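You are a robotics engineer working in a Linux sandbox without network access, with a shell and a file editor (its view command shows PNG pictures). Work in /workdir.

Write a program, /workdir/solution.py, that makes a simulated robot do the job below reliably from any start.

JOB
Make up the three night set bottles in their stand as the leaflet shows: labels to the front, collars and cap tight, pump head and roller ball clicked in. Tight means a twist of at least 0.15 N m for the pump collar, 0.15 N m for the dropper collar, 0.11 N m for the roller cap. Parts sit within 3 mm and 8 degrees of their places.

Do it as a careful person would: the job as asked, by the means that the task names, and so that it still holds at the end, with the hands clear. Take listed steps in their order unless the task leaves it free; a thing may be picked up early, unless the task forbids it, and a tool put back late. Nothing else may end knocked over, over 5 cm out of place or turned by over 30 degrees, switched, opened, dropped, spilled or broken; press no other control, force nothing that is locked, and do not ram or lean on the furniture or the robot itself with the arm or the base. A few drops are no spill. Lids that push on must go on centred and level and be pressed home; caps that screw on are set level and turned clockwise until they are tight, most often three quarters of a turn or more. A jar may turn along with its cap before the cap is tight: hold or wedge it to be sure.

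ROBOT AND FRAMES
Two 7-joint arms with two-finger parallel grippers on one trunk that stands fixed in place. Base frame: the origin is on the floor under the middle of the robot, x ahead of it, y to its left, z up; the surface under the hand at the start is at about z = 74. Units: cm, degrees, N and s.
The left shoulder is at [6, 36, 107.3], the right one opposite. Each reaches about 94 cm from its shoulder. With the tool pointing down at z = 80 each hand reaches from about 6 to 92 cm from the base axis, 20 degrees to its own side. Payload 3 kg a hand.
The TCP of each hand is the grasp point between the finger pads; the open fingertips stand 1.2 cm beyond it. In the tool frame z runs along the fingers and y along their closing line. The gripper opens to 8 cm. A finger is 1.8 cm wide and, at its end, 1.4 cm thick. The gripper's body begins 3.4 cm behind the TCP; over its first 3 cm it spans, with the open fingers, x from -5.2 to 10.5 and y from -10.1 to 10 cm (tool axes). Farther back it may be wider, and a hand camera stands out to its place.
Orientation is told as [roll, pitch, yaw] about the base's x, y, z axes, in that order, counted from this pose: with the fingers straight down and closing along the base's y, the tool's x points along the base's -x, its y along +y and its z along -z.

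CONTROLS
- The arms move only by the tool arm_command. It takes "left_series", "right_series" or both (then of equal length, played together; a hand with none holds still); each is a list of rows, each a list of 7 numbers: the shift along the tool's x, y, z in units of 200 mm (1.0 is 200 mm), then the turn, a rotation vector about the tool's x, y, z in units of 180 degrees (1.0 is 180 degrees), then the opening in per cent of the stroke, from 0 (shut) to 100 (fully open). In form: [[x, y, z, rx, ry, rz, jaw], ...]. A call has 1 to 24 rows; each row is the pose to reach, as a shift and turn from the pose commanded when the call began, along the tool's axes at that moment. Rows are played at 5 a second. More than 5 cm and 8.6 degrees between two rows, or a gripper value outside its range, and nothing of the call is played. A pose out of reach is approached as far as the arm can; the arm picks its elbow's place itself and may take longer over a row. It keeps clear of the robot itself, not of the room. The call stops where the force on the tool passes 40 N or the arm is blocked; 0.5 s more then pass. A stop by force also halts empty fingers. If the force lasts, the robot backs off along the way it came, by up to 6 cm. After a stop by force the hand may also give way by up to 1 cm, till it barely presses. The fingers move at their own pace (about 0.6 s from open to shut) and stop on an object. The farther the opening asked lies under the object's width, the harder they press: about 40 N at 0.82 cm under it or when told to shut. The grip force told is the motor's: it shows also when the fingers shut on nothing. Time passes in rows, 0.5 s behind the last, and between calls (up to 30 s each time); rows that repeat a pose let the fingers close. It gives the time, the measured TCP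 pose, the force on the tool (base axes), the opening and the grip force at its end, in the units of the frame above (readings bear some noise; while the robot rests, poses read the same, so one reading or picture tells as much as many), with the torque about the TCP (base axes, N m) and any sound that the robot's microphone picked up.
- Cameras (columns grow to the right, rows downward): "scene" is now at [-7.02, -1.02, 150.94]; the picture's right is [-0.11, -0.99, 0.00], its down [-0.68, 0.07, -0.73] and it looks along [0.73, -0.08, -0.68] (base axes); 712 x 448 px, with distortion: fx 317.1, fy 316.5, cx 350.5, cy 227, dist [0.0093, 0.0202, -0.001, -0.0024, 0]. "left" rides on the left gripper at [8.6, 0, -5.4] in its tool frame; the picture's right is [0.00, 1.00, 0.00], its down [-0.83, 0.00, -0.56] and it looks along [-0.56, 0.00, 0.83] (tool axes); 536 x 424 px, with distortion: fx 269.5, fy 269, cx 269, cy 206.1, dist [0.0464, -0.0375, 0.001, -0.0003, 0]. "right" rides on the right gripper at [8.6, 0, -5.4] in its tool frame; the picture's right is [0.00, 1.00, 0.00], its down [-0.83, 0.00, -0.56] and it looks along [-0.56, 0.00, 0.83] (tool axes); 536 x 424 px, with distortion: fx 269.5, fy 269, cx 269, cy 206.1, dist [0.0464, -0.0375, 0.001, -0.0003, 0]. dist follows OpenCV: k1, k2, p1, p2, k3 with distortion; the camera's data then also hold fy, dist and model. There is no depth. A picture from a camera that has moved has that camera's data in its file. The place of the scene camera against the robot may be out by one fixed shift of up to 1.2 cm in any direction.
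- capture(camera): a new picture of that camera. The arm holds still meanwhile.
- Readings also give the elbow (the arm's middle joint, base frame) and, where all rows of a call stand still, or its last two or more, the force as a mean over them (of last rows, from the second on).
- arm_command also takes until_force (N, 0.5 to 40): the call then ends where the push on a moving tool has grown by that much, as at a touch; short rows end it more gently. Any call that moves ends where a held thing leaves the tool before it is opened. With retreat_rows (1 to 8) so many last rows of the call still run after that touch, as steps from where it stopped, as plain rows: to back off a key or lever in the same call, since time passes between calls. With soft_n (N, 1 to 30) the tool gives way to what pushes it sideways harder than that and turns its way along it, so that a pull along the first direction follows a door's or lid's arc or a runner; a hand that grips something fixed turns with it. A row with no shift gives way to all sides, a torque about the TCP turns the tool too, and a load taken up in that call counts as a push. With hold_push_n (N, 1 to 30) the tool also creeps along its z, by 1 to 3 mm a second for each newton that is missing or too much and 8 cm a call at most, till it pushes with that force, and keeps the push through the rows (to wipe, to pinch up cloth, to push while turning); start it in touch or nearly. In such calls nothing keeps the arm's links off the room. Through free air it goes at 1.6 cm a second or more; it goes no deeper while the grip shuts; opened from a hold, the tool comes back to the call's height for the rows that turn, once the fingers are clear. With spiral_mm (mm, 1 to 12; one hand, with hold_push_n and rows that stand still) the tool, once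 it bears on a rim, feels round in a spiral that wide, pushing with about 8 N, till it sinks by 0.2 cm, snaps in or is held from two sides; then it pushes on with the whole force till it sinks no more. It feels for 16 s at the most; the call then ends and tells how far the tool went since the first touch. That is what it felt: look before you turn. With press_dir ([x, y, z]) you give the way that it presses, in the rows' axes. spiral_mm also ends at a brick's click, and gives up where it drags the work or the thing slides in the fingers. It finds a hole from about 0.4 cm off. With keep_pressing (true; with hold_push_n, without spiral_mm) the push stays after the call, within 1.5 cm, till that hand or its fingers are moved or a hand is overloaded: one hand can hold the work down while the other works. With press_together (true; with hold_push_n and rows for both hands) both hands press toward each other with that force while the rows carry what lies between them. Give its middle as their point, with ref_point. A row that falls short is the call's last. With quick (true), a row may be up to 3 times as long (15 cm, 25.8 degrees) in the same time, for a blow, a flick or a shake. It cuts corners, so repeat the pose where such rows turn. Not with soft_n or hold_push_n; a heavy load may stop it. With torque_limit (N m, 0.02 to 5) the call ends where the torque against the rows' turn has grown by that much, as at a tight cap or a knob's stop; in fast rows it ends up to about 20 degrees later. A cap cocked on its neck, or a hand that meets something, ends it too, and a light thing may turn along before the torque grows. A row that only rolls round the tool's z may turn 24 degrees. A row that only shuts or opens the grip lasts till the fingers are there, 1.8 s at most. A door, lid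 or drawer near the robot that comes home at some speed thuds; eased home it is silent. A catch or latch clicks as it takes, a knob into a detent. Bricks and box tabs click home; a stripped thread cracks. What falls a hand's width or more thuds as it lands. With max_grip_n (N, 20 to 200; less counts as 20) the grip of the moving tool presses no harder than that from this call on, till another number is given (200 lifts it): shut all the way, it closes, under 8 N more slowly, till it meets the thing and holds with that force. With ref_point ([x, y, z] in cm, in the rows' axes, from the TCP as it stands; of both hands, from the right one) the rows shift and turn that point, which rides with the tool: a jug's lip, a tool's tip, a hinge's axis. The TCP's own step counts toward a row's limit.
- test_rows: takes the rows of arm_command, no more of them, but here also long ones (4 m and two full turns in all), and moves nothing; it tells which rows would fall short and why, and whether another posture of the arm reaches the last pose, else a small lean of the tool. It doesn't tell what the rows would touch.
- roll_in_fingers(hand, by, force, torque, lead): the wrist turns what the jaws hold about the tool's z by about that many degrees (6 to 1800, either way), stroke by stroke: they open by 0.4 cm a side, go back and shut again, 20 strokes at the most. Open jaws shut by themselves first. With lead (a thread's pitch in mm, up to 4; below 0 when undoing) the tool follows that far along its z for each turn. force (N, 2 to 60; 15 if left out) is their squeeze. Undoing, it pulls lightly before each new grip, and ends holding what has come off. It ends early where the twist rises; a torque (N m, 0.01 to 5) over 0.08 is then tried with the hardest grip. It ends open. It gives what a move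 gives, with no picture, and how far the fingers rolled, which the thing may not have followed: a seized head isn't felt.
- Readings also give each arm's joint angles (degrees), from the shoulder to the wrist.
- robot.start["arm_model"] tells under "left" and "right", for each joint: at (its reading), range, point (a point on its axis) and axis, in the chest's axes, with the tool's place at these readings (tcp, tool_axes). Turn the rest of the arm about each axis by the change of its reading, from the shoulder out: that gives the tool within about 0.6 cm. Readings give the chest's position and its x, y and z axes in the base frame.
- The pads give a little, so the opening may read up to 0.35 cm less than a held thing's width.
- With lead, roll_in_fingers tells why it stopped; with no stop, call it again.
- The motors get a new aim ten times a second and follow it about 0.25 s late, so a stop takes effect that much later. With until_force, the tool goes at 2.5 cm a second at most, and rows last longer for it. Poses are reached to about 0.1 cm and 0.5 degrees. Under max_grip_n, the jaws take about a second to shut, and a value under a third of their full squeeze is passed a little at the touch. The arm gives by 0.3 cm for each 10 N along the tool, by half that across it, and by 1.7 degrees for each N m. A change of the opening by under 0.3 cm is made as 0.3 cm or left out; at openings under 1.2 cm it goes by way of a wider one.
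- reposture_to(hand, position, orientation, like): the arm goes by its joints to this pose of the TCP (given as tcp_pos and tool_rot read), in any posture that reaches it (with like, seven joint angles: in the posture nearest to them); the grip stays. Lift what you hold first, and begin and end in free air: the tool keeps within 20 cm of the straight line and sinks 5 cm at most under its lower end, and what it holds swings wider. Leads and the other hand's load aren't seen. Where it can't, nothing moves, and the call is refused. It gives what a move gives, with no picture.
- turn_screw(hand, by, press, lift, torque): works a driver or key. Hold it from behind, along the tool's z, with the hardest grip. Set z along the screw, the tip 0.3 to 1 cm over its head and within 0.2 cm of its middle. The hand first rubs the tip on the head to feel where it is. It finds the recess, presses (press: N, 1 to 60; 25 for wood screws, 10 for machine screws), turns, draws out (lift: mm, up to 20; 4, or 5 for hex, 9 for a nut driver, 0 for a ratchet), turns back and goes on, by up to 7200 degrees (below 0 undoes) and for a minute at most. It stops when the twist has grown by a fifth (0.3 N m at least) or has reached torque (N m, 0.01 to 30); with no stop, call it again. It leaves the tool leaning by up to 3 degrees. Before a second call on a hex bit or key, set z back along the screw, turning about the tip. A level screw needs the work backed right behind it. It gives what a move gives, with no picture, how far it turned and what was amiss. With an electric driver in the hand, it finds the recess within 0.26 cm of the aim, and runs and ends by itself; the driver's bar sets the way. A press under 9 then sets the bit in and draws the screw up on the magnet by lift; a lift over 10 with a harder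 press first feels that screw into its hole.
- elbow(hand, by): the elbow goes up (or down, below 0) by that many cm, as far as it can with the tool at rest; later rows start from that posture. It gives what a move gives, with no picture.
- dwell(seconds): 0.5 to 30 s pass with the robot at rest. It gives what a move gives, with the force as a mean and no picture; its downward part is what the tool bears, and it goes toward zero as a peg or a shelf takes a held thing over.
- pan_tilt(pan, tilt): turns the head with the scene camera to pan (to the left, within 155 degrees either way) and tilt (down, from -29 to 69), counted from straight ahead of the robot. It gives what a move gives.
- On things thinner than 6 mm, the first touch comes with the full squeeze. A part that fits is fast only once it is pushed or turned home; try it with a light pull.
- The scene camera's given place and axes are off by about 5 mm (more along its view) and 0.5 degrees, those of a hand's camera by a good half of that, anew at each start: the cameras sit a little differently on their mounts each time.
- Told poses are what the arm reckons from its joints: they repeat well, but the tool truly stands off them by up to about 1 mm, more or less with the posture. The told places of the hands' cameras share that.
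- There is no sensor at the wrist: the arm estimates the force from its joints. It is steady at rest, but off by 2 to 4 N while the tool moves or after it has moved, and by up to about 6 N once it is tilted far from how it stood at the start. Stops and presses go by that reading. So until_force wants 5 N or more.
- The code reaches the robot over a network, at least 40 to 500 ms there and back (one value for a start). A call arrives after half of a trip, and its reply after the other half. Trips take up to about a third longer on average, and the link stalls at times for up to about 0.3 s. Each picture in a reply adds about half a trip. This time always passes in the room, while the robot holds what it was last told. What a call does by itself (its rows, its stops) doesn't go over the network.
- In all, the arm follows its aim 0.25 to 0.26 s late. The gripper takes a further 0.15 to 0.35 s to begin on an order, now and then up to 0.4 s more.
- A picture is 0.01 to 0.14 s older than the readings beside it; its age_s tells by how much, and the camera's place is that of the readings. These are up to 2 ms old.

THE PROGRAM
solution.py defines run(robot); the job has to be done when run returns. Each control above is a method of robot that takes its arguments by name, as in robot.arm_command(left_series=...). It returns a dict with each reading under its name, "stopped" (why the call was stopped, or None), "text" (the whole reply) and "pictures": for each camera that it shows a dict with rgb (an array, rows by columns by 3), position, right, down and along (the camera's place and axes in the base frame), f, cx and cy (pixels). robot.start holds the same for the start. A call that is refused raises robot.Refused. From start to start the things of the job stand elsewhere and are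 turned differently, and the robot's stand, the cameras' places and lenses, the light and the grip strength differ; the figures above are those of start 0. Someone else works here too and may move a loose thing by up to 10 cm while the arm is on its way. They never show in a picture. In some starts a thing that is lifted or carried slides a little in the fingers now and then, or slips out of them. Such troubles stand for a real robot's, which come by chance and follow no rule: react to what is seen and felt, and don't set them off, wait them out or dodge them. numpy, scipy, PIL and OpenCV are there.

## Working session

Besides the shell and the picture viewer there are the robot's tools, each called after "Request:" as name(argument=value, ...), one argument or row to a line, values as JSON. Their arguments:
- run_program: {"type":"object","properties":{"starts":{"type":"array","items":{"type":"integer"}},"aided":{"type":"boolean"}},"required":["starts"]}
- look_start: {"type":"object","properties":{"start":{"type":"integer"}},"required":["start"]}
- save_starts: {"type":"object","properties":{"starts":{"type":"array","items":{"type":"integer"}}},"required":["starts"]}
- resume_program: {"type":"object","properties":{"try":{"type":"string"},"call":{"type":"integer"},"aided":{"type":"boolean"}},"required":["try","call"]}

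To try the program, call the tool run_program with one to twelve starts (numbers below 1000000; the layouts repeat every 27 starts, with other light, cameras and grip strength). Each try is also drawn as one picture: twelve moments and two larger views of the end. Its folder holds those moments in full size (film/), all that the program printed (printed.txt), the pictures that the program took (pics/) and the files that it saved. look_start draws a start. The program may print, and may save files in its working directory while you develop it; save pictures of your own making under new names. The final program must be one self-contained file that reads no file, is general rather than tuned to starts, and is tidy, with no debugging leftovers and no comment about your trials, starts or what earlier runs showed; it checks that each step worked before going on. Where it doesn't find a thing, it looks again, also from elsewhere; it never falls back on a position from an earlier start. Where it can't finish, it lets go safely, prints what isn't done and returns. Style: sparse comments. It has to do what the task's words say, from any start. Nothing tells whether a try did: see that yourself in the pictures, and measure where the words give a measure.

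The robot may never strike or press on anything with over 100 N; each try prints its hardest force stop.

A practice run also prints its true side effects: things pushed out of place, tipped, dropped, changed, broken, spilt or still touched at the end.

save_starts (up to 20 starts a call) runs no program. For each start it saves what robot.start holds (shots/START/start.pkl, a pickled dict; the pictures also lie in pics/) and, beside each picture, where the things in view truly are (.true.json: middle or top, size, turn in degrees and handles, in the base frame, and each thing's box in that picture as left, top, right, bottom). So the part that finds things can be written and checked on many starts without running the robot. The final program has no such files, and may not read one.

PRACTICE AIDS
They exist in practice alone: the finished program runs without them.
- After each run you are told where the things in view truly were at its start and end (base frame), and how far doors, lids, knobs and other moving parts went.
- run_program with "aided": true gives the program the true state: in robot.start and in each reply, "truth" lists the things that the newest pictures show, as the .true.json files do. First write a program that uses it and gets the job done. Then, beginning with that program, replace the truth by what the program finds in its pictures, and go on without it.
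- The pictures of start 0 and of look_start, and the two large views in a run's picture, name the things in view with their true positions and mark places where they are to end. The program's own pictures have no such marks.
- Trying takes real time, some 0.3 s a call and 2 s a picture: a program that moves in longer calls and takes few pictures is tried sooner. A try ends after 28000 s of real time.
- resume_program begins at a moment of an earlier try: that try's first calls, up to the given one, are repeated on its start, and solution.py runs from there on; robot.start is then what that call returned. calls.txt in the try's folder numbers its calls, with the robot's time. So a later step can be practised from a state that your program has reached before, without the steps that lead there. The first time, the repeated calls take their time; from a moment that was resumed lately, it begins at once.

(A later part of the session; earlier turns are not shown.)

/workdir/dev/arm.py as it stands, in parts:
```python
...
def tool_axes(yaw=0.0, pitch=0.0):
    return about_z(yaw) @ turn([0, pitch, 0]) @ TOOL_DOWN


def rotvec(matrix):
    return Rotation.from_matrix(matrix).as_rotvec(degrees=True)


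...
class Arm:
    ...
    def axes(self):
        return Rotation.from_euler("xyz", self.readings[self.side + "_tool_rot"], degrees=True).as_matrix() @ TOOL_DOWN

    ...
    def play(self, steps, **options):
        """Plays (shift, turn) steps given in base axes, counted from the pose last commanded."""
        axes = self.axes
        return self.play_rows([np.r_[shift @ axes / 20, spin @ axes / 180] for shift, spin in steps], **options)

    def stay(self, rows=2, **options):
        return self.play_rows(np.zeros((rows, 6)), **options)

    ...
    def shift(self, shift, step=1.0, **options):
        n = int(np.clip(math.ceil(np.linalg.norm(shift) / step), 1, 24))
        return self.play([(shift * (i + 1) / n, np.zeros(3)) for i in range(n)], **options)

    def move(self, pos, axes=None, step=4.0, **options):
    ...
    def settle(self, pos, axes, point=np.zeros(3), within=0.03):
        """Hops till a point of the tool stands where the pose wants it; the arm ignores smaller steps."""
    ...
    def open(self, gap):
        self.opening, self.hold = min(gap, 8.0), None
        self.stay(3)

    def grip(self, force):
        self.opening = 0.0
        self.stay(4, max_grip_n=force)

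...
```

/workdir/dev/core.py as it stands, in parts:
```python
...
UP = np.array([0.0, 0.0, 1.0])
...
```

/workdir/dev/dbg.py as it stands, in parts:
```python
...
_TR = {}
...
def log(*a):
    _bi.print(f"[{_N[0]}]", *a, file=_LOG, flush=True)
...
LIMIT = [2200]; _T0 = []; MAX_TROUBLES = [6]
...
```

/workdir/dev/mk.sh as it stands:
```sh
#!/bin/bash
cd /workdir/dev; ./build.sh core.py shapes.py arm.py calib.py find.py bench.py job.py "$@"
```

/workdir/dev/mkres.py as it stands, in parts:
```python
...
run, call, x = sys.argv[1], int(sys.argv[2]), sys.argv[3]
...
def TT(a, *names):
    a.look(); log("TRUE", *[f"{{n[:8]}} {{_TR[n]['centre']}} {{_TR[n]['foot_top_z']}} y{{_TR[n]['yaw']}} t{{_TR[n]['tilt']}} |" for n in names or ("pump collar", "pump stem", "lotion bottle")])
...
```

```bash
cd /workdir; cut -c1-230 runs/056_start3/log.txt | grep -v "^  [a-z]\|capture" | tail -n +7 | head -70
```

```text
[7]   360s r arm_4 {'max_grip_n': 200} p[73.09 10.75 85.45] r[-2.8, -85.1, 2.7] F[-0.3, -0.7, -3.1] Tz0.41 g3.08/31.8
[8] TRUE pump col [73.4, 10.7, 85.5] [84.4, 86.6] y-102.0 t5 | pump ste [73.3, 10.8, 83.1] [77.9, 88.4] y-73.0 t3 | lotion b [73.3, 10.7, 79.8] [74.8, 84.8] y-5.0 t0 |
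[9]   362s l arm_6  p[73.42 10.75 93.43] r[0.0, -0.2, 0.0] F[-2.1, -1.9, 2.1] Tz0.02 g0.0/17.1
[10]   364s l arm_4  p[73.33 10.74 90.42] r[0.0, -0.2, 0.0] F[0.4, -1.2, 2.3] Tz0.04 g0.0/17.1
[11]   367s l arm_14 {'until_force': 6} p[73.44 10.76 89.57] r[0.0, -0.2, 0.0] F[-0.4, 0.2, 2.3] Tz-0.03 g0.0/17.3 stopped in row 14 (left hand): the force on the tool changed by as much as was asked; the commanded pose now lies o
[12] TRUE pump col [73.4, 10.7, 85.5] [84.4, 86.6] y-102.0 t5 | pump ste [73.3, 10.8, 83.1] [77.8, 88.4] y-71.0 t3 | lotion b [73.3, 10.7, 79.8] [74.8, 84.8] y-5.0 t0 |
[13]   368s l arm_4  p[73.41 10.74 89.47] r[-0.2, -0.8, 0.0] F[-2.8, -0.1, 15.5] Tz0.06 g0.0/16.7
[14] TRUE pump col [73.4, 10.7, 85.5] [84.4, 86.6] y-102.0 t5 | pump ste [73.3, 10.8, 83.1] [77.8, 88.3] y-72.0 t3 | lotion b [73.3, 10.7, 79.8] [74.8, 84.8] y-5.0 t0 |
[15]   369s r arm_2  p[73.05 10.76 85.37] r[-1.4, -85.3, 1.3] F[-1.7, -0.6, 0.6] Tz0.35 g3.08/31.1
[16]   370s r arm_2  p[73.05 10.77 85.35] r[0.5, -85.6, -0.7] F[-1.9, -1.7, 5.0] Tz0.4 g3.08/31.7
[17]   371s r arm_2  p[73.06 10.81 85.32] r[2.5, -85.8, -2.6] F[-3.0, -2.6, 10.2] Tz0.47 g3.08/32.0
[18]   372s r arm_2  p[73.08 10.79 85.29] r[3.8, -86.0, -4.0] F[-3.7, -2.8, 12.9] Tz0.47 g3.05/31.6
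[19]   373s r arm_2  p[73.1  10.82 85.27] r[5.5, -86.3, -5.6] F[-5.5, -4.2, 17.7] Tz0.46 g3.05/31.1
[20]   374s r arm_2  p[73.08 10.87 85.21] r[5.2, -86.5, -5.4] F[-7.4, -6.6, 22.7] Tz0.51 g3.05/30.6
[21] TRUE pump col [73.5, 10.8, 85.3] [84.3, 86.3] y-103.0 t2 | pump ste [73.4, 10.9, 83.0] [77.8, 88.3] y-71.0 t2 | lotion b [73.4, 10.8, 79.8] [74.7, 84.8] y-5.0 t1 |
[22]   375s l arm_2  p[73.46 10.84 89.44] r[-0.2, -1.2, 0.1] F[1.3, 0.9, 20.4] Tz0.04 g0.0/17.0
[23]   376s l arm_2  p[73.47 10.83 89.43] r[-0.3, -1.4, 0.0] F[-0.8, 1.8, 27.0] Tz0.03 g0.0/16.5
[24] TRUE pump col [73.5, 10.8, 85.3] [84.3, 86.3] y-103.0 t3 | pump ste [73.4, 10.9, 83.0] [77.8, 88.3] y-71.0 t3 | lotion b [73.4, 10.8, 79.8] [74.7, 84.8] y-5.0 t1 |
[25]   381s l dwel0 {'seconds': 4} p[73.48 10.83 89.42] r[-0.3, -1.4, 0.0] F[-0.7, 1.7, 26.8] Tz0.04 g0.0/17.0
[25] [-0.7, 1.7, 26.8] [-6.2, -6.1, 21.9] [73.48, 10.83, 89.42] [73.1, 10.85, 85.19]
[26] TRUE pump col [73.5, 10.8, 85.3] [84.3, 86.3] y-103.0 t3 | pump ste [73.4, 10.9, 83.0] [77.8, 88.3] y-72.0 t3 | lotion b [73.4, 10.8, 79.8] [74.7, 84.8] y-5.0 t1 |
[27]   382s r arm_2  p[73.1  10.86 85.19] r[6.9, -86.4, -7.2] F[-8.3, -7.3, 28.0] Tz0.48 g3.05/30.4
[28]   386s l dwel0 {'seconds': 4} p[73.47 10.83 89.42] r[-0.3, -1.4, 0.0] F[-0.2, 1.7, 26.6] Tz0.03 g0.0/17.1
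[28] [-0.2, 1.7, 26.6] [-8.1, -7.1, 27.7] [73.47, 10.83, 89.42] [73.11, 10.86, 85.18]
[29] TRUE pump col [73.5, 10.8, 85.3] [84.3, 86.3] y-103.0 t2 | pump ste [73.4, 10.9, 83.0] [77.7, 88.3] y-72.0 t2 | lotion b [73.4, 10.8, 79.8] [74.7, 84.8] y-5.0 t1 |
[30]   391s l dwel0 {'seconds': 4} p[73.48 10.83 89.42] r[-0.3, -1.4, 0.0] F[-0.2, 1.7, 26.5] Tz0.03 g0.0/16.8
[30] [-0.2, 1.7, 26.5] [-8.0, -7.1, 27.6] [73.48, 10.83, 89.42] [73.11, 10.86, 85.18]
[31] TRUE pump col [73.5, 10.8, 85.3] [84.3, 86.3] y-103.0 t2 | pump ste [73.4, 10.9, 83.0] [77.7, 88.3] y-72.0 t2 | lotion b [73.4, 10.8, 79.8] [74.7, 84.8] y-5.0 t1 |
[32]   396s l dwel0 {'seconds': 4} p[73.48 10.83 89.42] r[-0.3, -1.4, 0.0] F[0.0, 1.7, 26.7] Tz0.05 g0.0/16.8
[32] [0.0, 1.7, 26.7] [-7.8, -6.9, 27.5] [73.48, 10.83, 89.42] [73.12, 10.87, 85.18]
[33] TRUE pump col [73.5, 10.8, 85.3] [84.3, 86.3] y-103.0 t2 | pump ste [73.4, 10.9, 83.0] [77.7, 88.3] y-72.0 t2 | lotion b [73.4, 10.8, 79.8] [74.7, 84.8] y-5.0 t1 |
[34]   400s l dwel0 {'seconds': 4} p[73.48 10.83 89.42] r[-0.3, -1.4, 0.0] F[-0.2, 1.6, 26.5] Tz0.03 g0.0/16.7
[34] [-0.2, 1.6, 26.5] [-7.7, -6.9, 27.5] [73.48, 10.83, 89.42] [73.12, 10.87, 85.18]
[35] TRUE pump col [73.5, 10.8, 85.3] [84.3, 86.3] y-103.0 t2 | pump ste [73.5, 10.9, 83.0] [77.7, 88.3] y-72.0 t2 | lotion b [73.4, 10.8, 79.8] [74.7, 84.8] y-5.0 t1 |
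[36]   405s l dwel0 {'seconds': 4} p[73.48 10.83 89.42] r[-0.3, -1.4, 0.0] F[-0.2, 1.7, 26.5] Tz0.05 g0.0/16.7
[36] [-0.2, 1.7, 26.5] [-7.6, -6.7, 27.3] [73.48, 10.83, 89.42] [73.12, 10.87, 85.18]
[37] TRUE pump col [73.5, 10.8, 85.3] [84.3, 86.3] y-103.0 t2 | pump ste [73.5, 10.9, 83.0] [77.7, 88.3] y-72.0 t2 | lotion b [73.4, 10.8, 79.8] [74.7, 84.8] y-5.0 t1 |
[38]   407s r arm_5  p[73.11 10.77 85.2 ] r[0.4, -85.6, -0.5] F[0.1, -2.3, 4.8] Tz0.56 g3.05/31.2
[39]   409s r arm_3  p[73.11 10.75 85.16] r[1.1, -85.7, -1.2] F[0.8, -2.0, -3.7] Tz0.53 g5.45/0.1
[40]   411s l arm_4  p[73.37 10.76 89.53] r[0.1, -0.1, 0.0] F[0.9, -0.8, 1.7] Tz-0.07 g0.0/16.8
[41]   412s l arm_2  p[73.42 10.78 91.56] r[0.1, -0.1, 0.0] F[-2.8, 0.2, 0.5] Tz0.04 g0.0/16.5
[42] TRUE pump col [73.4, 10.8, 85.4] [84.4, 86.3] y-102.0 t2 | pump ste [73.4, 10.8, 83.1] [77.9, 88.4] y-72.0 t2 | lotion b [73.4, 10.7, 79.8] [74.8, 84.8] y-5.0 t0 |
[43]   422s l dwel0 {'seconds': 10} p[73.38 10.77 91.53] r[0.1, 0.0, 0.0] F[-3.2, 0.1, 1.7] Tz0.0 g0.0/16.8
[44] TRUE pump col [73.4, 10.8, 85.4] [84.4, 86.3] y-102.0 t2 | pump ste [73.4, 10.8, 83.1] [77.9, 88.4] y-72.0 t2 | lotion b [73.4, 10.7, 79.8] [74.8, 84.8] y-5.0 t0 |
[44] END 
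```

```bash
cd /workdir; for r in 039 040; do awk '/def check/{f=1} f' runs/${r}_start3/solution.py | tail -n +7 | cut -c1-220; done; cut -c1-200 runs/040_start3/log.txt | grep -v capture | grep -n "TRUE\|RESULT" | head -40
```

```text
    a.opening = 8
    mouth = np.array([73.42, 10.57, 84.82])
    held = pick(a, "pump collar", 1.6, 0, 3.2, 60)
    held = hover(a, held, mouth, world(a, held).yaw + 75 - a.yaw, np.zeros(3))
    def TT():
        a.look(); log("TRUE", a.pos, a.force, *[f"{n[:8]} {_TR[n]['centre']} {_TR[n]['foot_top_z']} y{_TR[n]['yaw']} t{_TR[n]['tilt']} |" for n in ("pump collar", "lotion bottle")])
    TT()
    for i in range(9):
        a.shift([0, 0, -.12]); TT()
    a.shift([0, 0, .6]); TT()
    a.shift([0, 0, .6]); TT()
    a.shift([0, 0, -1.2], .2); TT()
    for i in range(6):
        a.play([(np.zeros(3), UP * -2 * k) for k in range(1, 6)]); TT()
    a.shift([0, 0, .6]); TT()
    a.shift([0, 0, -.6]); TT()
    a.open(4.4); TT()
    def TT(tag):
        a.look(); log("TRUE", tag, a.pos, a.force, *[f"{n[:8]} {_TR[n]['centre']} {_TR[n]['foot_top_z']} y{_TR[n]['yaw']} t{_TR[n]['tilt']} |" for n in ("pump collar", "lotion bottle")])
    a.grip(60)
    z = 86.26
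    for i in range(14):
        a.shift([0, 0, z - a.pos[2]], .15); TT("low")
        a.shift([0, 0, .5], .25); a.look()
        if _TR["lotion bottle"]["foot_top_z"][0] > 74.9: TT("CAUGHT"); break
        z -= .02
    a.shift([0, 0, -.5]); TT("end")
3:[3] TRUE low [73.35 10.59 86.29] [-0.2 -0.1  1.2] pump col [73.4, 10.6, 85.5] [84.6, 86.4] y-15.0 t0 | lotion b [73.4, 10.6, 79.8] [74.8, 84.8] y-95.0 t0 |
6:[7] TRUE low [73.36 10.59 86.23] [ 0.8 -0.9  1.3] pump col [73.4, 10.6, 85.5] [84.6, 86.4] y-15.0 t0 | lotion b [73.4, 10.6, 79.8] [74.8, 84.8] y-95.0 t0 |
9:[11] TRUE low [73.45 10.57 86.18] [0.1 1.1 1.1] pump col [73.5, 10.5, 85.4] [84.5, 86.3] y-15.0 t0 | lotion b [73.4, 10.5, 79.8] [74.8, 84.8] y-94.0 t0 |
12:[15] TRUE low [73.36 10.55 86.2 ] [ 0.5 -0.6  1. ] pump col [73.4, 10.5, 85.4] [84.5, 86.3] y-15.0 t0 | lotion b [73.4, 10.5, 79.8] [74.8, 84.8] y-94.0 t0 |
15:[19] TRUE low [73.43 10.56 86.22] [ 0.1 -1.1  0.4] pump col [73.4, 10.5, 85.4] [84.5, 86.4] y-15.0 t0 | lotion b [73.4, 10.5, 79.8] [74.8, 84.8] y-94.0 t0 |
18:[23] TRUE low [73.43 10.53 86.19] [0.1 0.3 3. ] pump col [73.4, 10.5, 85.4] [84.5, 86.3] y-15.0 t0 | lotion b [73.4, 10.5, 79.8] [74.8, 84.8] y-94.0 t0 |
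21:[27] TRUE low [73.44 10.52 86.14] [-1.9  0.6  1.7] pump col [73.4, 10.5, 85.4] [84.4, 86.3] y-15.0 t0 | lotion b [73.4, 10.5, 79.8] [74.8, 84.8] y-94.0 t0 |
24:[31] TRUE low [73.43 10.61 86.19] [-1.4  0.9  2.5] pump col [73.4, 10.5, 85.4] [84.5, 86.3] y-15.0 t0 | lotion b [73.4, 10.5, 79.8] [74.8, 84.8] y-94.0 t0 |
27:[35] TRUE low [73.43 10.52 86.12] [-0.7  0.5  3.2] pump col [73.4, 10.5, 85.4] [84.5, 86.3] y-15.0 t0 | lotion b [73.4, 10.5, 79.8] [74.8, 84.8] y-94.0 t0 |
30:[39] TRUE low [73.43 10.55 86.14] [-1.2  1.   3.2] pump col [73.4, 10.5, 85.4] [84.5, 86.3] y-15.0 t0 | lotion b [73.4, 10.5, 79.8] [74.8, 84.8] y-94.0 t0 |
33:[43] TRUE low [73.42 10.53 86.09] [-2.1  0.5  1.2] pump col [73.4, 10.5, 85.3] [84.4, 86.2] y-15.0 t0 | lotion b [73.4, 10.5, 79.8] [74.8, 84.8] y-94.0 t0 |
36:[47] TRUE low [73.42 10.56 86.02] [-1.9 -0.9  1.9] pump col [73.4, 10.5, 85.2] [84.3, 86.2] y-15.0 t0 | lotion b [73.4, 10.6, 79.8] [74.8, 84.8] y-94.0 t0 |
38:[50] TRUE CAUGHT [73.39 10.58 86.45] [ 1.4 -0.7 -1.2] pump col [73.4, 10.5, 85.7] [84.8, 86.6] y-15.0 t0 | lotion b [73.4, 10.6, 80.3] [75.3, 85.3] y-94.0 t0 |
40:[52] TRUE end [73.39 10.56 86.03] [-1.2 -0.8  2.1] pump col [73.4, 10.5, 85.3] [84.4, 86.2] y-15.0 t0 | lotion b [73.4, 10.5, 79.8] [74.8, 84.9] y-94.0 t0 |
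```

```bash
cd /workdir/dev; cat > x1.py <<'EOF'
def bear(a, force, base, axes):
    for _ in range(5):
        miss = a.force - base - force * UP
        if np.linalg.norm(miss) < 2.5: break
        step = np.clip(miss / 18, -.8, .8); spin = rotvec(axes @ a.axes.T)
        if a.play([(step * k / 3, spin * k / 3) for k in (1, 2, 3)])["stopped"]: break

def experiment(job):
    LIMIT[0] = 500
    a, b = job.arms; D = np.array([-.17, .05, -1])
    C = np.array([73.40, 10.75, 85.4])
    a.opening = 0; a.move(C + UP * 16, tool_axes(0))
    H = tool_axes(0, -90)
    b.opening = 5.5
    r = b.call("reposture_to", hand="right", position=list(C + (-14, -3, 5)), orientation=[0, -85, 0])
    b.move(C + (-8, 0, 1), H)
    b.move(C + (-3, 0, 0), H, 2)
    G = C + (-.2, -.05, -.3)
    b.move(G, H, 1, until_force=10)
    for variant in ("top", "thin", "thick"):
        A = tool_axes(30)
        a.opening = dict(top=0, thin=1.3, thick=1.8)[variant]
        P = np.r_[C[:2], dict(top=89.55, thin=88.35, thick=87.62)[variant]]
        a.move(C + UP * 6, A, 2); a.move(P + UP * .5, A, 1); a.settle(P + UP * .4, A, within=.05)
        if variant != "top": a.opening = dict(thin=.7, thick=1.4)[variant]; a.stay(3)
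        fa = a.force
        a.shift(-UP * .9, .1, until_force=6)
        if variant != "top": a.grip(200)
        bear(a, 15, fa, A); TT(a)
        b.settle(G, H, within=.06); fb = b.force; b.grip(200); TT(a)
        bear(b, 34, fb, H); bear(a, 32, fa, A); bear(b, 36, fb, H); TT(a)
        for sgn in (-1, 1, -1, 1):
            r = a.play([(.15 * min(k / 2, 1, (16 - k) / 2) * np.array([math.cos(k * .8), math.sin(k * .8), 0]), UP * sgn * 4 * k) for k in range(1, 17)]); log(variant, r["right_ft_force"], r["right_tcp_pos"]); TT(a)
            if r["stopped"]: break
        bear(b, 0, fb, H); b.open(5.5); bear(a, 2, fa, a.axes)
        if variant != "top": a.open(2)
        a.shift(UP * 2); a.call("dwell", seconds=3); TT(a); log("RESULT", variant, _TR["pump collar"]["centre"])
        if _TR["pump collar"]["centre"][2] < 85.26: break
EOF
python3 mkres.py 052_start3 213 x1.py
```

```text
['lotion bottle', 'serum bottle', 'eye gel bottle', 'pump stem'] pump collar
```

Request:
resume_program(
  try="052_start3",
  call=213,
  aided=true,
)

```text
start 3: the program ran to its end; ended at 505 s after 117 calls; force stops 3, the hardest at 44 N; side effects: none; picture: runs/057_start3/film.png
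truly, at the start (base frame, cm): bottle stand middle [72.9, 4.2, 75.4], turned -94.0 degrees; lotion bottle middle [76.0, 34.5, 79.4], turned -76.0 degrees; serum bottle middle [77.2, -14.7, 78.4], turned -104.0 degrees; eye gel bottle middle [76.0, 24.0, 78.0], turned -102.0 degrees; pump stem middle [76.5, 41.0, 79.8], turned -90.0 degrees; dropper pipette middle [79.5, -31.5, 79.2], turned -84.0 degrees; pump collar middle [69.0, 37.0, 75.3], turned -90.0 degrees; pump head middle [69.2, 27.8, 75.3], turned -20.0 degrees; dropper collar middle [70.6, -18.9, 75.3], turned -84.0 degrees; roller ball middle [72.6, -32.3, 75.7], turned -84.0 degrees; roller cap middle [75.2, -24.5, 76.0], turned -84.0 degrees; left serum tray middle [73.0, 31.5, 78.2], turned -90.0 degrees; right serum tray middle [75.0, -22.5, 77.3], turned -84.0 degrees
truly, at the end (base frame, cm): bottle stand middle [72.7, 4.3, 75.4], turned -95.0 degrees; lotion bottle middle [73.3, 10.7, 79.8], turned -5.0 degrees; serum bottle middle [72.8, 4.3, 78.8], turned -96.0 degrees; eye gel bottle middle [72.2, -1.6, 78.4], turned -94.0 degrees; pump stem middle [73.3, 10.8, 83.1], turned -49.0 degrees; pump collar middle [73.4, 10.7, 85.4], turned -106.0 degrees; pump head middle [69.2, 27.8, 75.3], turned -20.0 degrees; left serum tray middle [73.0, 31.5, 78.2], turned -90.0 degrees; night set leaflet middle [105.0, 15.0, 87.3], turned -88.0 degrees; right serum tray middle [75.0, -22.5, 77.3], turned -84.0 degrees
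```

```bash
cd /workdir; cut -c1-210 runs/057_start3/log.txt | grep -v "^  [a-z]\|capture" | grep -B1 "TRUE\|RESULT\|stopped\|Error\|Trouble" | grep -v "^--" | head -90
```

```text
[8]   362s l arm_2  p[73.37 10.76 90.02] r[0.0, 0.1, 29.9] F[-1.2, -1.0, 1.9] Tz-0.01 g0.0/17.3
[9]   364s l arm_9 {'until_force': 6} p[73.45 10.74 89.57] r[0.0, 0.1, 29.9] F[-1.9, -0.9, 3.4] Tz-0.17 g0.0/17.1 stopped in row 9 (left hand): the force on the tool changed by as much as was asked; the command
[11]   366s l arm_3  p[73.5  10.72 89.48] r[0.0, -0.4, 29.9] F[-0.5, -0.6, 16.7] Tz-0.07 g0.0/16.7
[12] TRUE pump col [73.5, 10.8, 85.4] [84.2, 86.6] y-104.0 t7 | pump ste [73.4, 10.8, 83.1] [77.8, 88.4] y-74.0 t4 | lotion b [73.3, 10.7, 79.8] [74.8, 84.8] y-5.0 t0 |
[13]   368s r arm_4 {'max_grip_n': 200} p[73.15 10.76 85.21] r[129.5, -90.0, -129.5] F[-1.3, 2.9, -0.1] Tz0.35 g3.05/32.4
[14] TRUE pump col [73.5, 10.7, 85.4] [84.4, 86.5] y-105.0 t6 | pump ste [73.4, 10.8, 83.1] [77.8, 88.3] y-74.0 t3 | lotion b [73.4, 10.7, 79.8] [74.8, 84.8] y-5.0 t0 |
[21]   376s r arm_3  p[73.12 10.79 84.95] r[82.4, -89.8, -82.3] F[-0.8, 0.1, 31.2] Tz0.46 g3.05/32.1
[22] TRUE pump col [73.5, 10.8, 85.3] [84.4, 86.3] y-105.0 t2 | pump ste [73.4, 10.8, 83.1] [77.8, 88.3] y-74.0 t2 | lotion b [73.4, 10.7, 79.8] [74.7, 84.8] y-5.0 t0 |
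[23] top [4.5, 1.2, 28.8] [73.26, 10.75, 84.74]
[24] TRUE pump col [73.6, 10.7, 85.4] [84.4, 86.3] y-105.0 t3 | pump ste [73.5, 10.8, 83.1] [77.8, 88.4] y-78.0 t3 | lotion b [73.4, 10.7, 79.8] [74.8, 84.8] y-5.0 t1 |
[25] top [5.5, 3.4, 26.8] [73.33, 10.75, 84.7]
[26] TRUE pump col [73.6, 10.7, 85.4] [84.4, 86.4] y-105.0 t3 | pump ste [73.5, 10.8, 83.1] [77.8, 88.3] y-60.0 t2 | lotion b [73.4, 10.7, 79.8] [74.8, 84.9] y-5.0 t2 |
[27]   386s l arm_16  p[73.73 10.55 89.54] r[0.3, -0.1, 4.3] F[0.2, -1.7, 5.7] Tz0.08 g0.0/0.5 stops so far: 1, the hardest at 40 N stopped in row 8 (left hand): the force on the tool passed its limit at 40 N (
[27] top [0.9, 1.9, 1.5] [73.46, 10.71, 84.72]
[28] TRUE pump col [73.8, 10.7, 85.4] [84.4, 86.4] y-105.0 t3 | pump ste [73.6, 10.8, 83.1] [77.8, 88.4] y-61.0 t3 | lotion b [73.5, 10.7, 79.9] [74.8, 84.9] y-5.0 t2 |
[33]   395s l dwel0 {'seconds': 3} p[73.66 10.53 91.41] r[0.3, 0.1, 4.3] F[-1.3, 0.5, -0.6] Tz0.19 g0.0/0.0 stops so far: 1, the hardest at 40 N
[34] TRUE pump col [73.3, 10.7, 85.4] [84.5, 86.3] y-104.0 t1 | pump ste [73.3, 10.8, 83.1] [77.9, 88.3] y-60.0 t1 | lotion b [73.3, 10.7, 79.8] [74.8, 84.8] y-5.0 t0 |
[34] RESULT top [73.3, 10.7, 85.4]
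[43]   405s l arm_3  p[73.41 10.76 88.72] r[0.2, 0.1, 30.3] F[-0.8, -1.7, 2.1] Tz0.07 g0.62/0.6 stops so far: 1, the hardest at 40 N
[44]   407s l arm_9 {'until_force': 6} p[73.49 10.75 88.47] r[0.2, 0.1, 30.3] F[-1.2, 0.0, 2.6] Tz-0.02 g0.62/0.7 stops so far: 1, the hardest at 40 N stopped in row 8 (left hand): the force on the tool changed
[47]   411s l arm_3  p[73.46 10.9  88.4 ] r[-0.3, -0.2, 29.8] F[-0.9, 0.5, 16.3] Tz-0.07 g0.49/32.3 stops so far: 1, the hardest at 40 N
[48] TRUE pump col [73.4, 10.7, 85.4] [84.4, 86.4] y-104.0 t3 | pump ste [73.4, 10.8, 83.1] [77.8, 88.3] y-59.0 t1 | lotion b [73.3, 10.7, 79.8] [74.8, 84.8] y-5.0 t0 |
[50]   414s r arm_4 {'max_grip_n': 200} p[73.17 10.73 85.14] r[142.6, -89.7, -142.2] F[0.1, 0.6, -2.1] Tz0.61 g3.05/32.1 stops so far: 1, the hardest at 40 N
[51] TRUE pump col [73.3, 10.7, 85.4] [84.4, 86.3] y-103.0 t2 | pump ste [73.3, 10.8, 83.1] [77.9, 88.3] y-55.0 t0 | lotion b [73.3, 10.7, 79.8] [74.8, 84.8] y-6.0 t0 |
[57]   421s r arm_3  p[73.26 10.76 84.89] r[10.0, -89.8, -10.3] F[-3.0, -2.5, 30.7] Tz0.64 g3.02/31.2 stops so far: 1, the hardest at 40 N
[58] TRUE pump col [73.4, 10.8, 85.3] [84.4, 86.2] y-104.0 t0 | pump ste [73.4, 10.8, 83.0] [77.8, 88.2] y-54.0 t0 | lotion b [73.4, 10.7, 79.8] [74.8, 84.8] y-5.0 t0 |
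[59] thin [0.1, -0.1, 31.1] [73.32, 10.82, 84.84]
[60] TRUE pump col [73.5, 10.8, 85.3] [84.4, 86.2] y-103.0 t0 | pump ste [73.4, 10.8, 83.0] [77.8, 88.2] y-55.0 t0 | lotion b [73.4, 10.7, 79.8] [74.7, 84.8] y-5.0 t1 |
[61] thin [0.4, 0.7, 30.2] [73.35, 10.83, 84.81]
[62] TRUE pump col [73.5, 10.8, 85.3] [84.4, 86.2] y-103.0 t1 | pump ste [73.4, 10.8, 83.0] [77.8, 88.2] y-47.0 t1 | lotion b [73.4, 10.7, 79.8] [74.7, 84.8] y-5.0 t1 |
[63] thin [-0.2, 0.8, 29.0] [73.33, 10.81, 84.81]
[64] TRUE pump col [73.5, 10.8, 85.3] [84.4, 86.2] y-104.0 t1 | pump ste [73.4, 10.8, 83.0] [77.8, 88.3] y-56.0 t1 | lotion b [73.4, 10.7, 79.8] [74.8, 84.8] y-5.0 t0 |
[65] thin [2.5, 1.4, 27.8] [73.36, 10.82, 84.79]
[66] TRUE pump col [73.5, 10.8, 85.3] [84.4, 86.2] y-103.0 t1 | pump ste [73.5, 10.8, 83.0] [77.8, 88.2] y-47.0 t1 | lotion b [73.4, 10.7, 79.8] [74.7, 84.8] y-5.0 t1 |
[68]   439s r arm_3  p[73.26 10.77 84.84] r[0.1, -89.4, -0.1] F[4.0, 1.1, 2.8] Tz0.46 g3.02/31.2 stops so far: 1, the hardest at 40 N
[69]   440s r arm_3  p[73.44 10.77 84.92] r[-103.7, -89.7, 103.6] F[4.5, -2.4, 3.2] Tz0.52 g3.02/31.1 stops so far: 2, the hardest at 40 N stopped in row 3 (right hand): the force on the tool passed its limit a
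[73]   448s l dwel0 {'seconds': 3} p[73.47 10.74 90.27] r[0.1, 0.0, 29.8] F[-1.8, 0.3, -0.9] Tz-0.16 g2.0/0.1 stops so far: 2, the hardest at 40 N
[74] TRUE pump col [73.4, 10.8, 85.4] [84.4, 86.4] y-107.0 t3 | pump ste [73.3, 10.8, 83.1] [77.9, 88.4] y-48.0 t2 | lotion b [73.3, 10.7, 79.8] [74.8, 84.8] y-5.0 t0 |
[74] RESULT thin [73.4, 10.8, 85.4]
[78]   453s l arm_3  p[73.42 10.7  87.94] r[0.1, 0.0, 30.3] F[0.2, -0.4, 0.2] Tz0.03 g1.4/0.0 stops so far: 2, the hardest at 40 N
[79]   455s l arm_9 {'until_force': 6} p[73.4  10.73 87.49] r[0.1, 0.1, 30.3] F[-1.9, -1.8, 2.6] Tz0.16 g1.4/0.3 stops so far: 2, the hardest at 40 N stopped in row 8 (left hand): the force on the tool changed 
[83]   460s l arm_3  p[73.28 10.75 87.5 ] r[-0.4, 0.1, 30.3] F[1.7, 1.2, 14.4] Tz-0.03 g1.08/32.4 stops so far: 2, the hardest at 40 N
[84] TRUE pump col [73.3, 10.7, 85.4] [84.4, 86.3] y-107.0 t0 | pump ste [73.3, 10.7, 83.1] [77.9, 88.3] y-49.0 t0 | lotion b [73.3, 10.6, 79.8] [74.8, 84.8] y-5.0 t0 |
[86]   463s r arm_4 {'max_grip_n': 200} p[73.18 10.7  85.13] r[-108.2, -89.7, 108.2] F[-1.0, 0.1, -2.2] Tz0.33 g3.05/32.2 stops so far: 2, the hardest at 40 N
[87] TRUE pump col [73.3, 10.7, 85.4] [84.4, 86.3] y-107.0 t0 | pump ste [73.3, 10.8, 83.1] [77.9, 88.3] y-49.0 t0 | lotion b [73.3, 10.6, 79.8] [74.8, 84.8] y-5.0 t0 |
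[92]   469s l arm_3  p[73.3  10.75 87.45] r[-0.3, -0.1, 30.2] F[-5.2, 1.3, 26.4] Tz0.02 g1.11/32.2 stops so far: 2, the hardest at 40 N
[93]   470s l arm_3  p[73.37 10.77 87.52] r[-0.4, -0.3, 29.8] F[-4.0, 0.8, 4.8] Tz0.1 g1.08/32.2 stops so far: 3, the hardest at 44 N stopped in row 3 (right hand): the force on the tool passed its limit at 44 
[98]   476s r arm_3  p[73.25 10.76 84.85] r[14.8, -89.6, -14.8] F[0.3, -0.1, 34.5] Tz0.1 g3.02/32.0 stops so far: 3, the hardest at 44 N
[99] TRUE pump col [73.4, 10.7, 85.4] [84.4, 86.3] y-107.0 t1 | pump ste [73.4, 10.8, 83.1] [77.9, 88.3] y-50.0 t1 | lotion b [73.4, 10.7, 79.8] [74.8, 84.8] y-5.0 t0 |
[100] thick [-0.8, -1.3, 35.7] [73.24, 10.78, 84.85]
[101] TRUE pump col [73.4, 10.7, 85.4] [84.5, 86.3] y-107.0 t1 | pump ste [73.3, 10.8, 83.1] [77.9, 88.3] y-105.0 t1 | lotion b [73.3, 10.7, 79.8] [74.8, 84.8] y-6.0 t0 |
[102] thick [-1.5, 0.3, 35.1] [73.26, 10.8, 84.88]
[103] TRUE pump col [73.4, 10.8, 85.4] [84.5, 86.3] y-107.0 t0 | pump ste [73.4, 10.8, 83.1] [77.9, 88.3] y-47.0 t0 | lotion b [73.4, 10.7, 79.8] [74.8, 84.8] y-5.0 t0 |
[104] thick [-3.7, -0.7, 37.0] [73.26, 10.78, 84.88]
[105] TRUE pump col [73.4, 10.8, 85.4] [84.5, 86.3] y-107.0 t0 | pump ste [73.3, 10.8, 83.1] [77.9, 88.3] y-107.0 t0 | lotion b [73.4, 10.7, 79.8] [74.8, 84.8] y-6.0 t0 |
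[106] thick [-0.5, 1.0, 34.4] [73.25, 10.8, 84.88]
[107] TRUE pump col [73.4, 10.8, 85.4] [84.5, 86.3] y-106.0 t0 | pump ste [73.4, 10.8, 83.1] [77.9, 88.3] y-48.0 t0 | lotion b [73.4, 10.7, 79.8] [74.8, 84.8] y-5.0 t0 |
[116]   505s l dwel0 {'seconds': 3} p[73.16 10.9  89.67] r[-0.6, 0.5, 29.8] F[-2.1, -1.9, 0.6] Tz0.02 g2.0/0.0 stops so far: 3, the hardest at 44 N
[117] TRUE pump col [73.4, 10.7, 85.4] [84.4, 86.4] y-106.0 t2 | pump ste [73.3, 10.8, 83.1] [77.9, 88.4] y-49.0 t2 | lotion b [73.3, 10.7, 79.8] [74.8, 84.8] y-5.0 t0 |
[117] RESULT thick [73.4, 10.7, 85.4]
```

```bash
cd /workdir; ls; ls dev runs; wc -l dev/*.py
```

```text
__pycache__
dev
m.png
m2.png
m3.png
pics
runs
shots
solution.py
start0
tab.py
dev:
arm.py
bench.py
build.sh
calib.py
core.py
data.py
dbg.py
dims.pkl
exp1.py
exp2.py
exp3.py
exp4.py
exp5.py
exp6.py
exp7.py
exp8.py
find.py
fitdims.py
fl.sh
head5.py
head6.py
job.py
lib0.py
lv.py
mk.sh
mkres.py
mont.py
mounts.pkl
off.py
old
res.py
shapes.py
shp.py
sl.sh
t1.py
t10.py
t11.py
t12.py
t13.py
t14.py
t15.py
t16.py
t17.py
t18.py
t19.py
t2.py
t3.py
t4.py
t5.py
t6.py
t7.py
t8.py
t9.py
tr.py
x1.py

runs:
002_start1
004_start22
005_start12
006_start12
007_start16
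007_start19
007_start20
007_start26
008_start16
009_start16
010_start16
011_start13
011_start20
011_start3
012_start3
013_start3
014_start3
015_start3
016_start3
017_start13
018_start3
019_start3
020_start3
021_start3
022_start3
023_start3
024_start3
025_start3
026_start3
027_start3
028_start3
029_start3
030_start3
031_start3
032_start3
033_start3
034_start3
035_start3
036_start3
037_start3
038_start3
039_start3
040_start3
041_start3
042_start3
043_start3
044_start3
045_start3
046_start3
047_start3
048_start3
049_start3
050_start3
051_start27
051_start29
051_start34
051_start37
051_start39
051_start44
051_start45
051_start48
051_start50
051_start51
052_start3
052_start34
053_start3
054_start3
055_start3
056_start3
057_start3
   197 dev/arm.py
   285 dev/bench.py
    48 dev/calib.py
   345 dev/core.py
    34 dev/data.py
    93 dev/dbg.py
   103 dev/exp1.py
    41 dev/exp2.py
   149 dev/exp3.py
   141 dev/exp4.py
   133 dev/exp5.py
   126 dev/exp6.py
   140 dev/exp7.py
    22 dev/exp8.py
    76 dev/find.py
    43 dev/fitdims.py
   117 dev/head5.py
   131 dev/head6.py
   313 dev/job.py
    26 dev/lib0.py
    11 dev/lv.py
    37 dev/mkres.py
    18 dev/mont.py
    33 dev/off.py
    19 dev/res.py
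   137 dev/shapes.py
    45 dev/shp.py
    13 dev/t1.py
    16 dev/t10.py
    11 dev/t11.py
    34 dev/t12.py
     7 dev/t13.py
    10 dev/t14.py
     9 dev/t15.py
    22 dev/t16.py
    10 dev/t17.py
    55 dev/t18.py
    12 dev/t19.py
    32 dev/t2.py
    26 dev/t3.py
    12 dev/t4.py
    41 dev/t5.py
     8 dev/t6.py
    25 dev/t7.py
    16 dev/t8.py
    10 dev/t9.py
     8 dev/tr.py
    38 dev/x1.py
  3278 total
```

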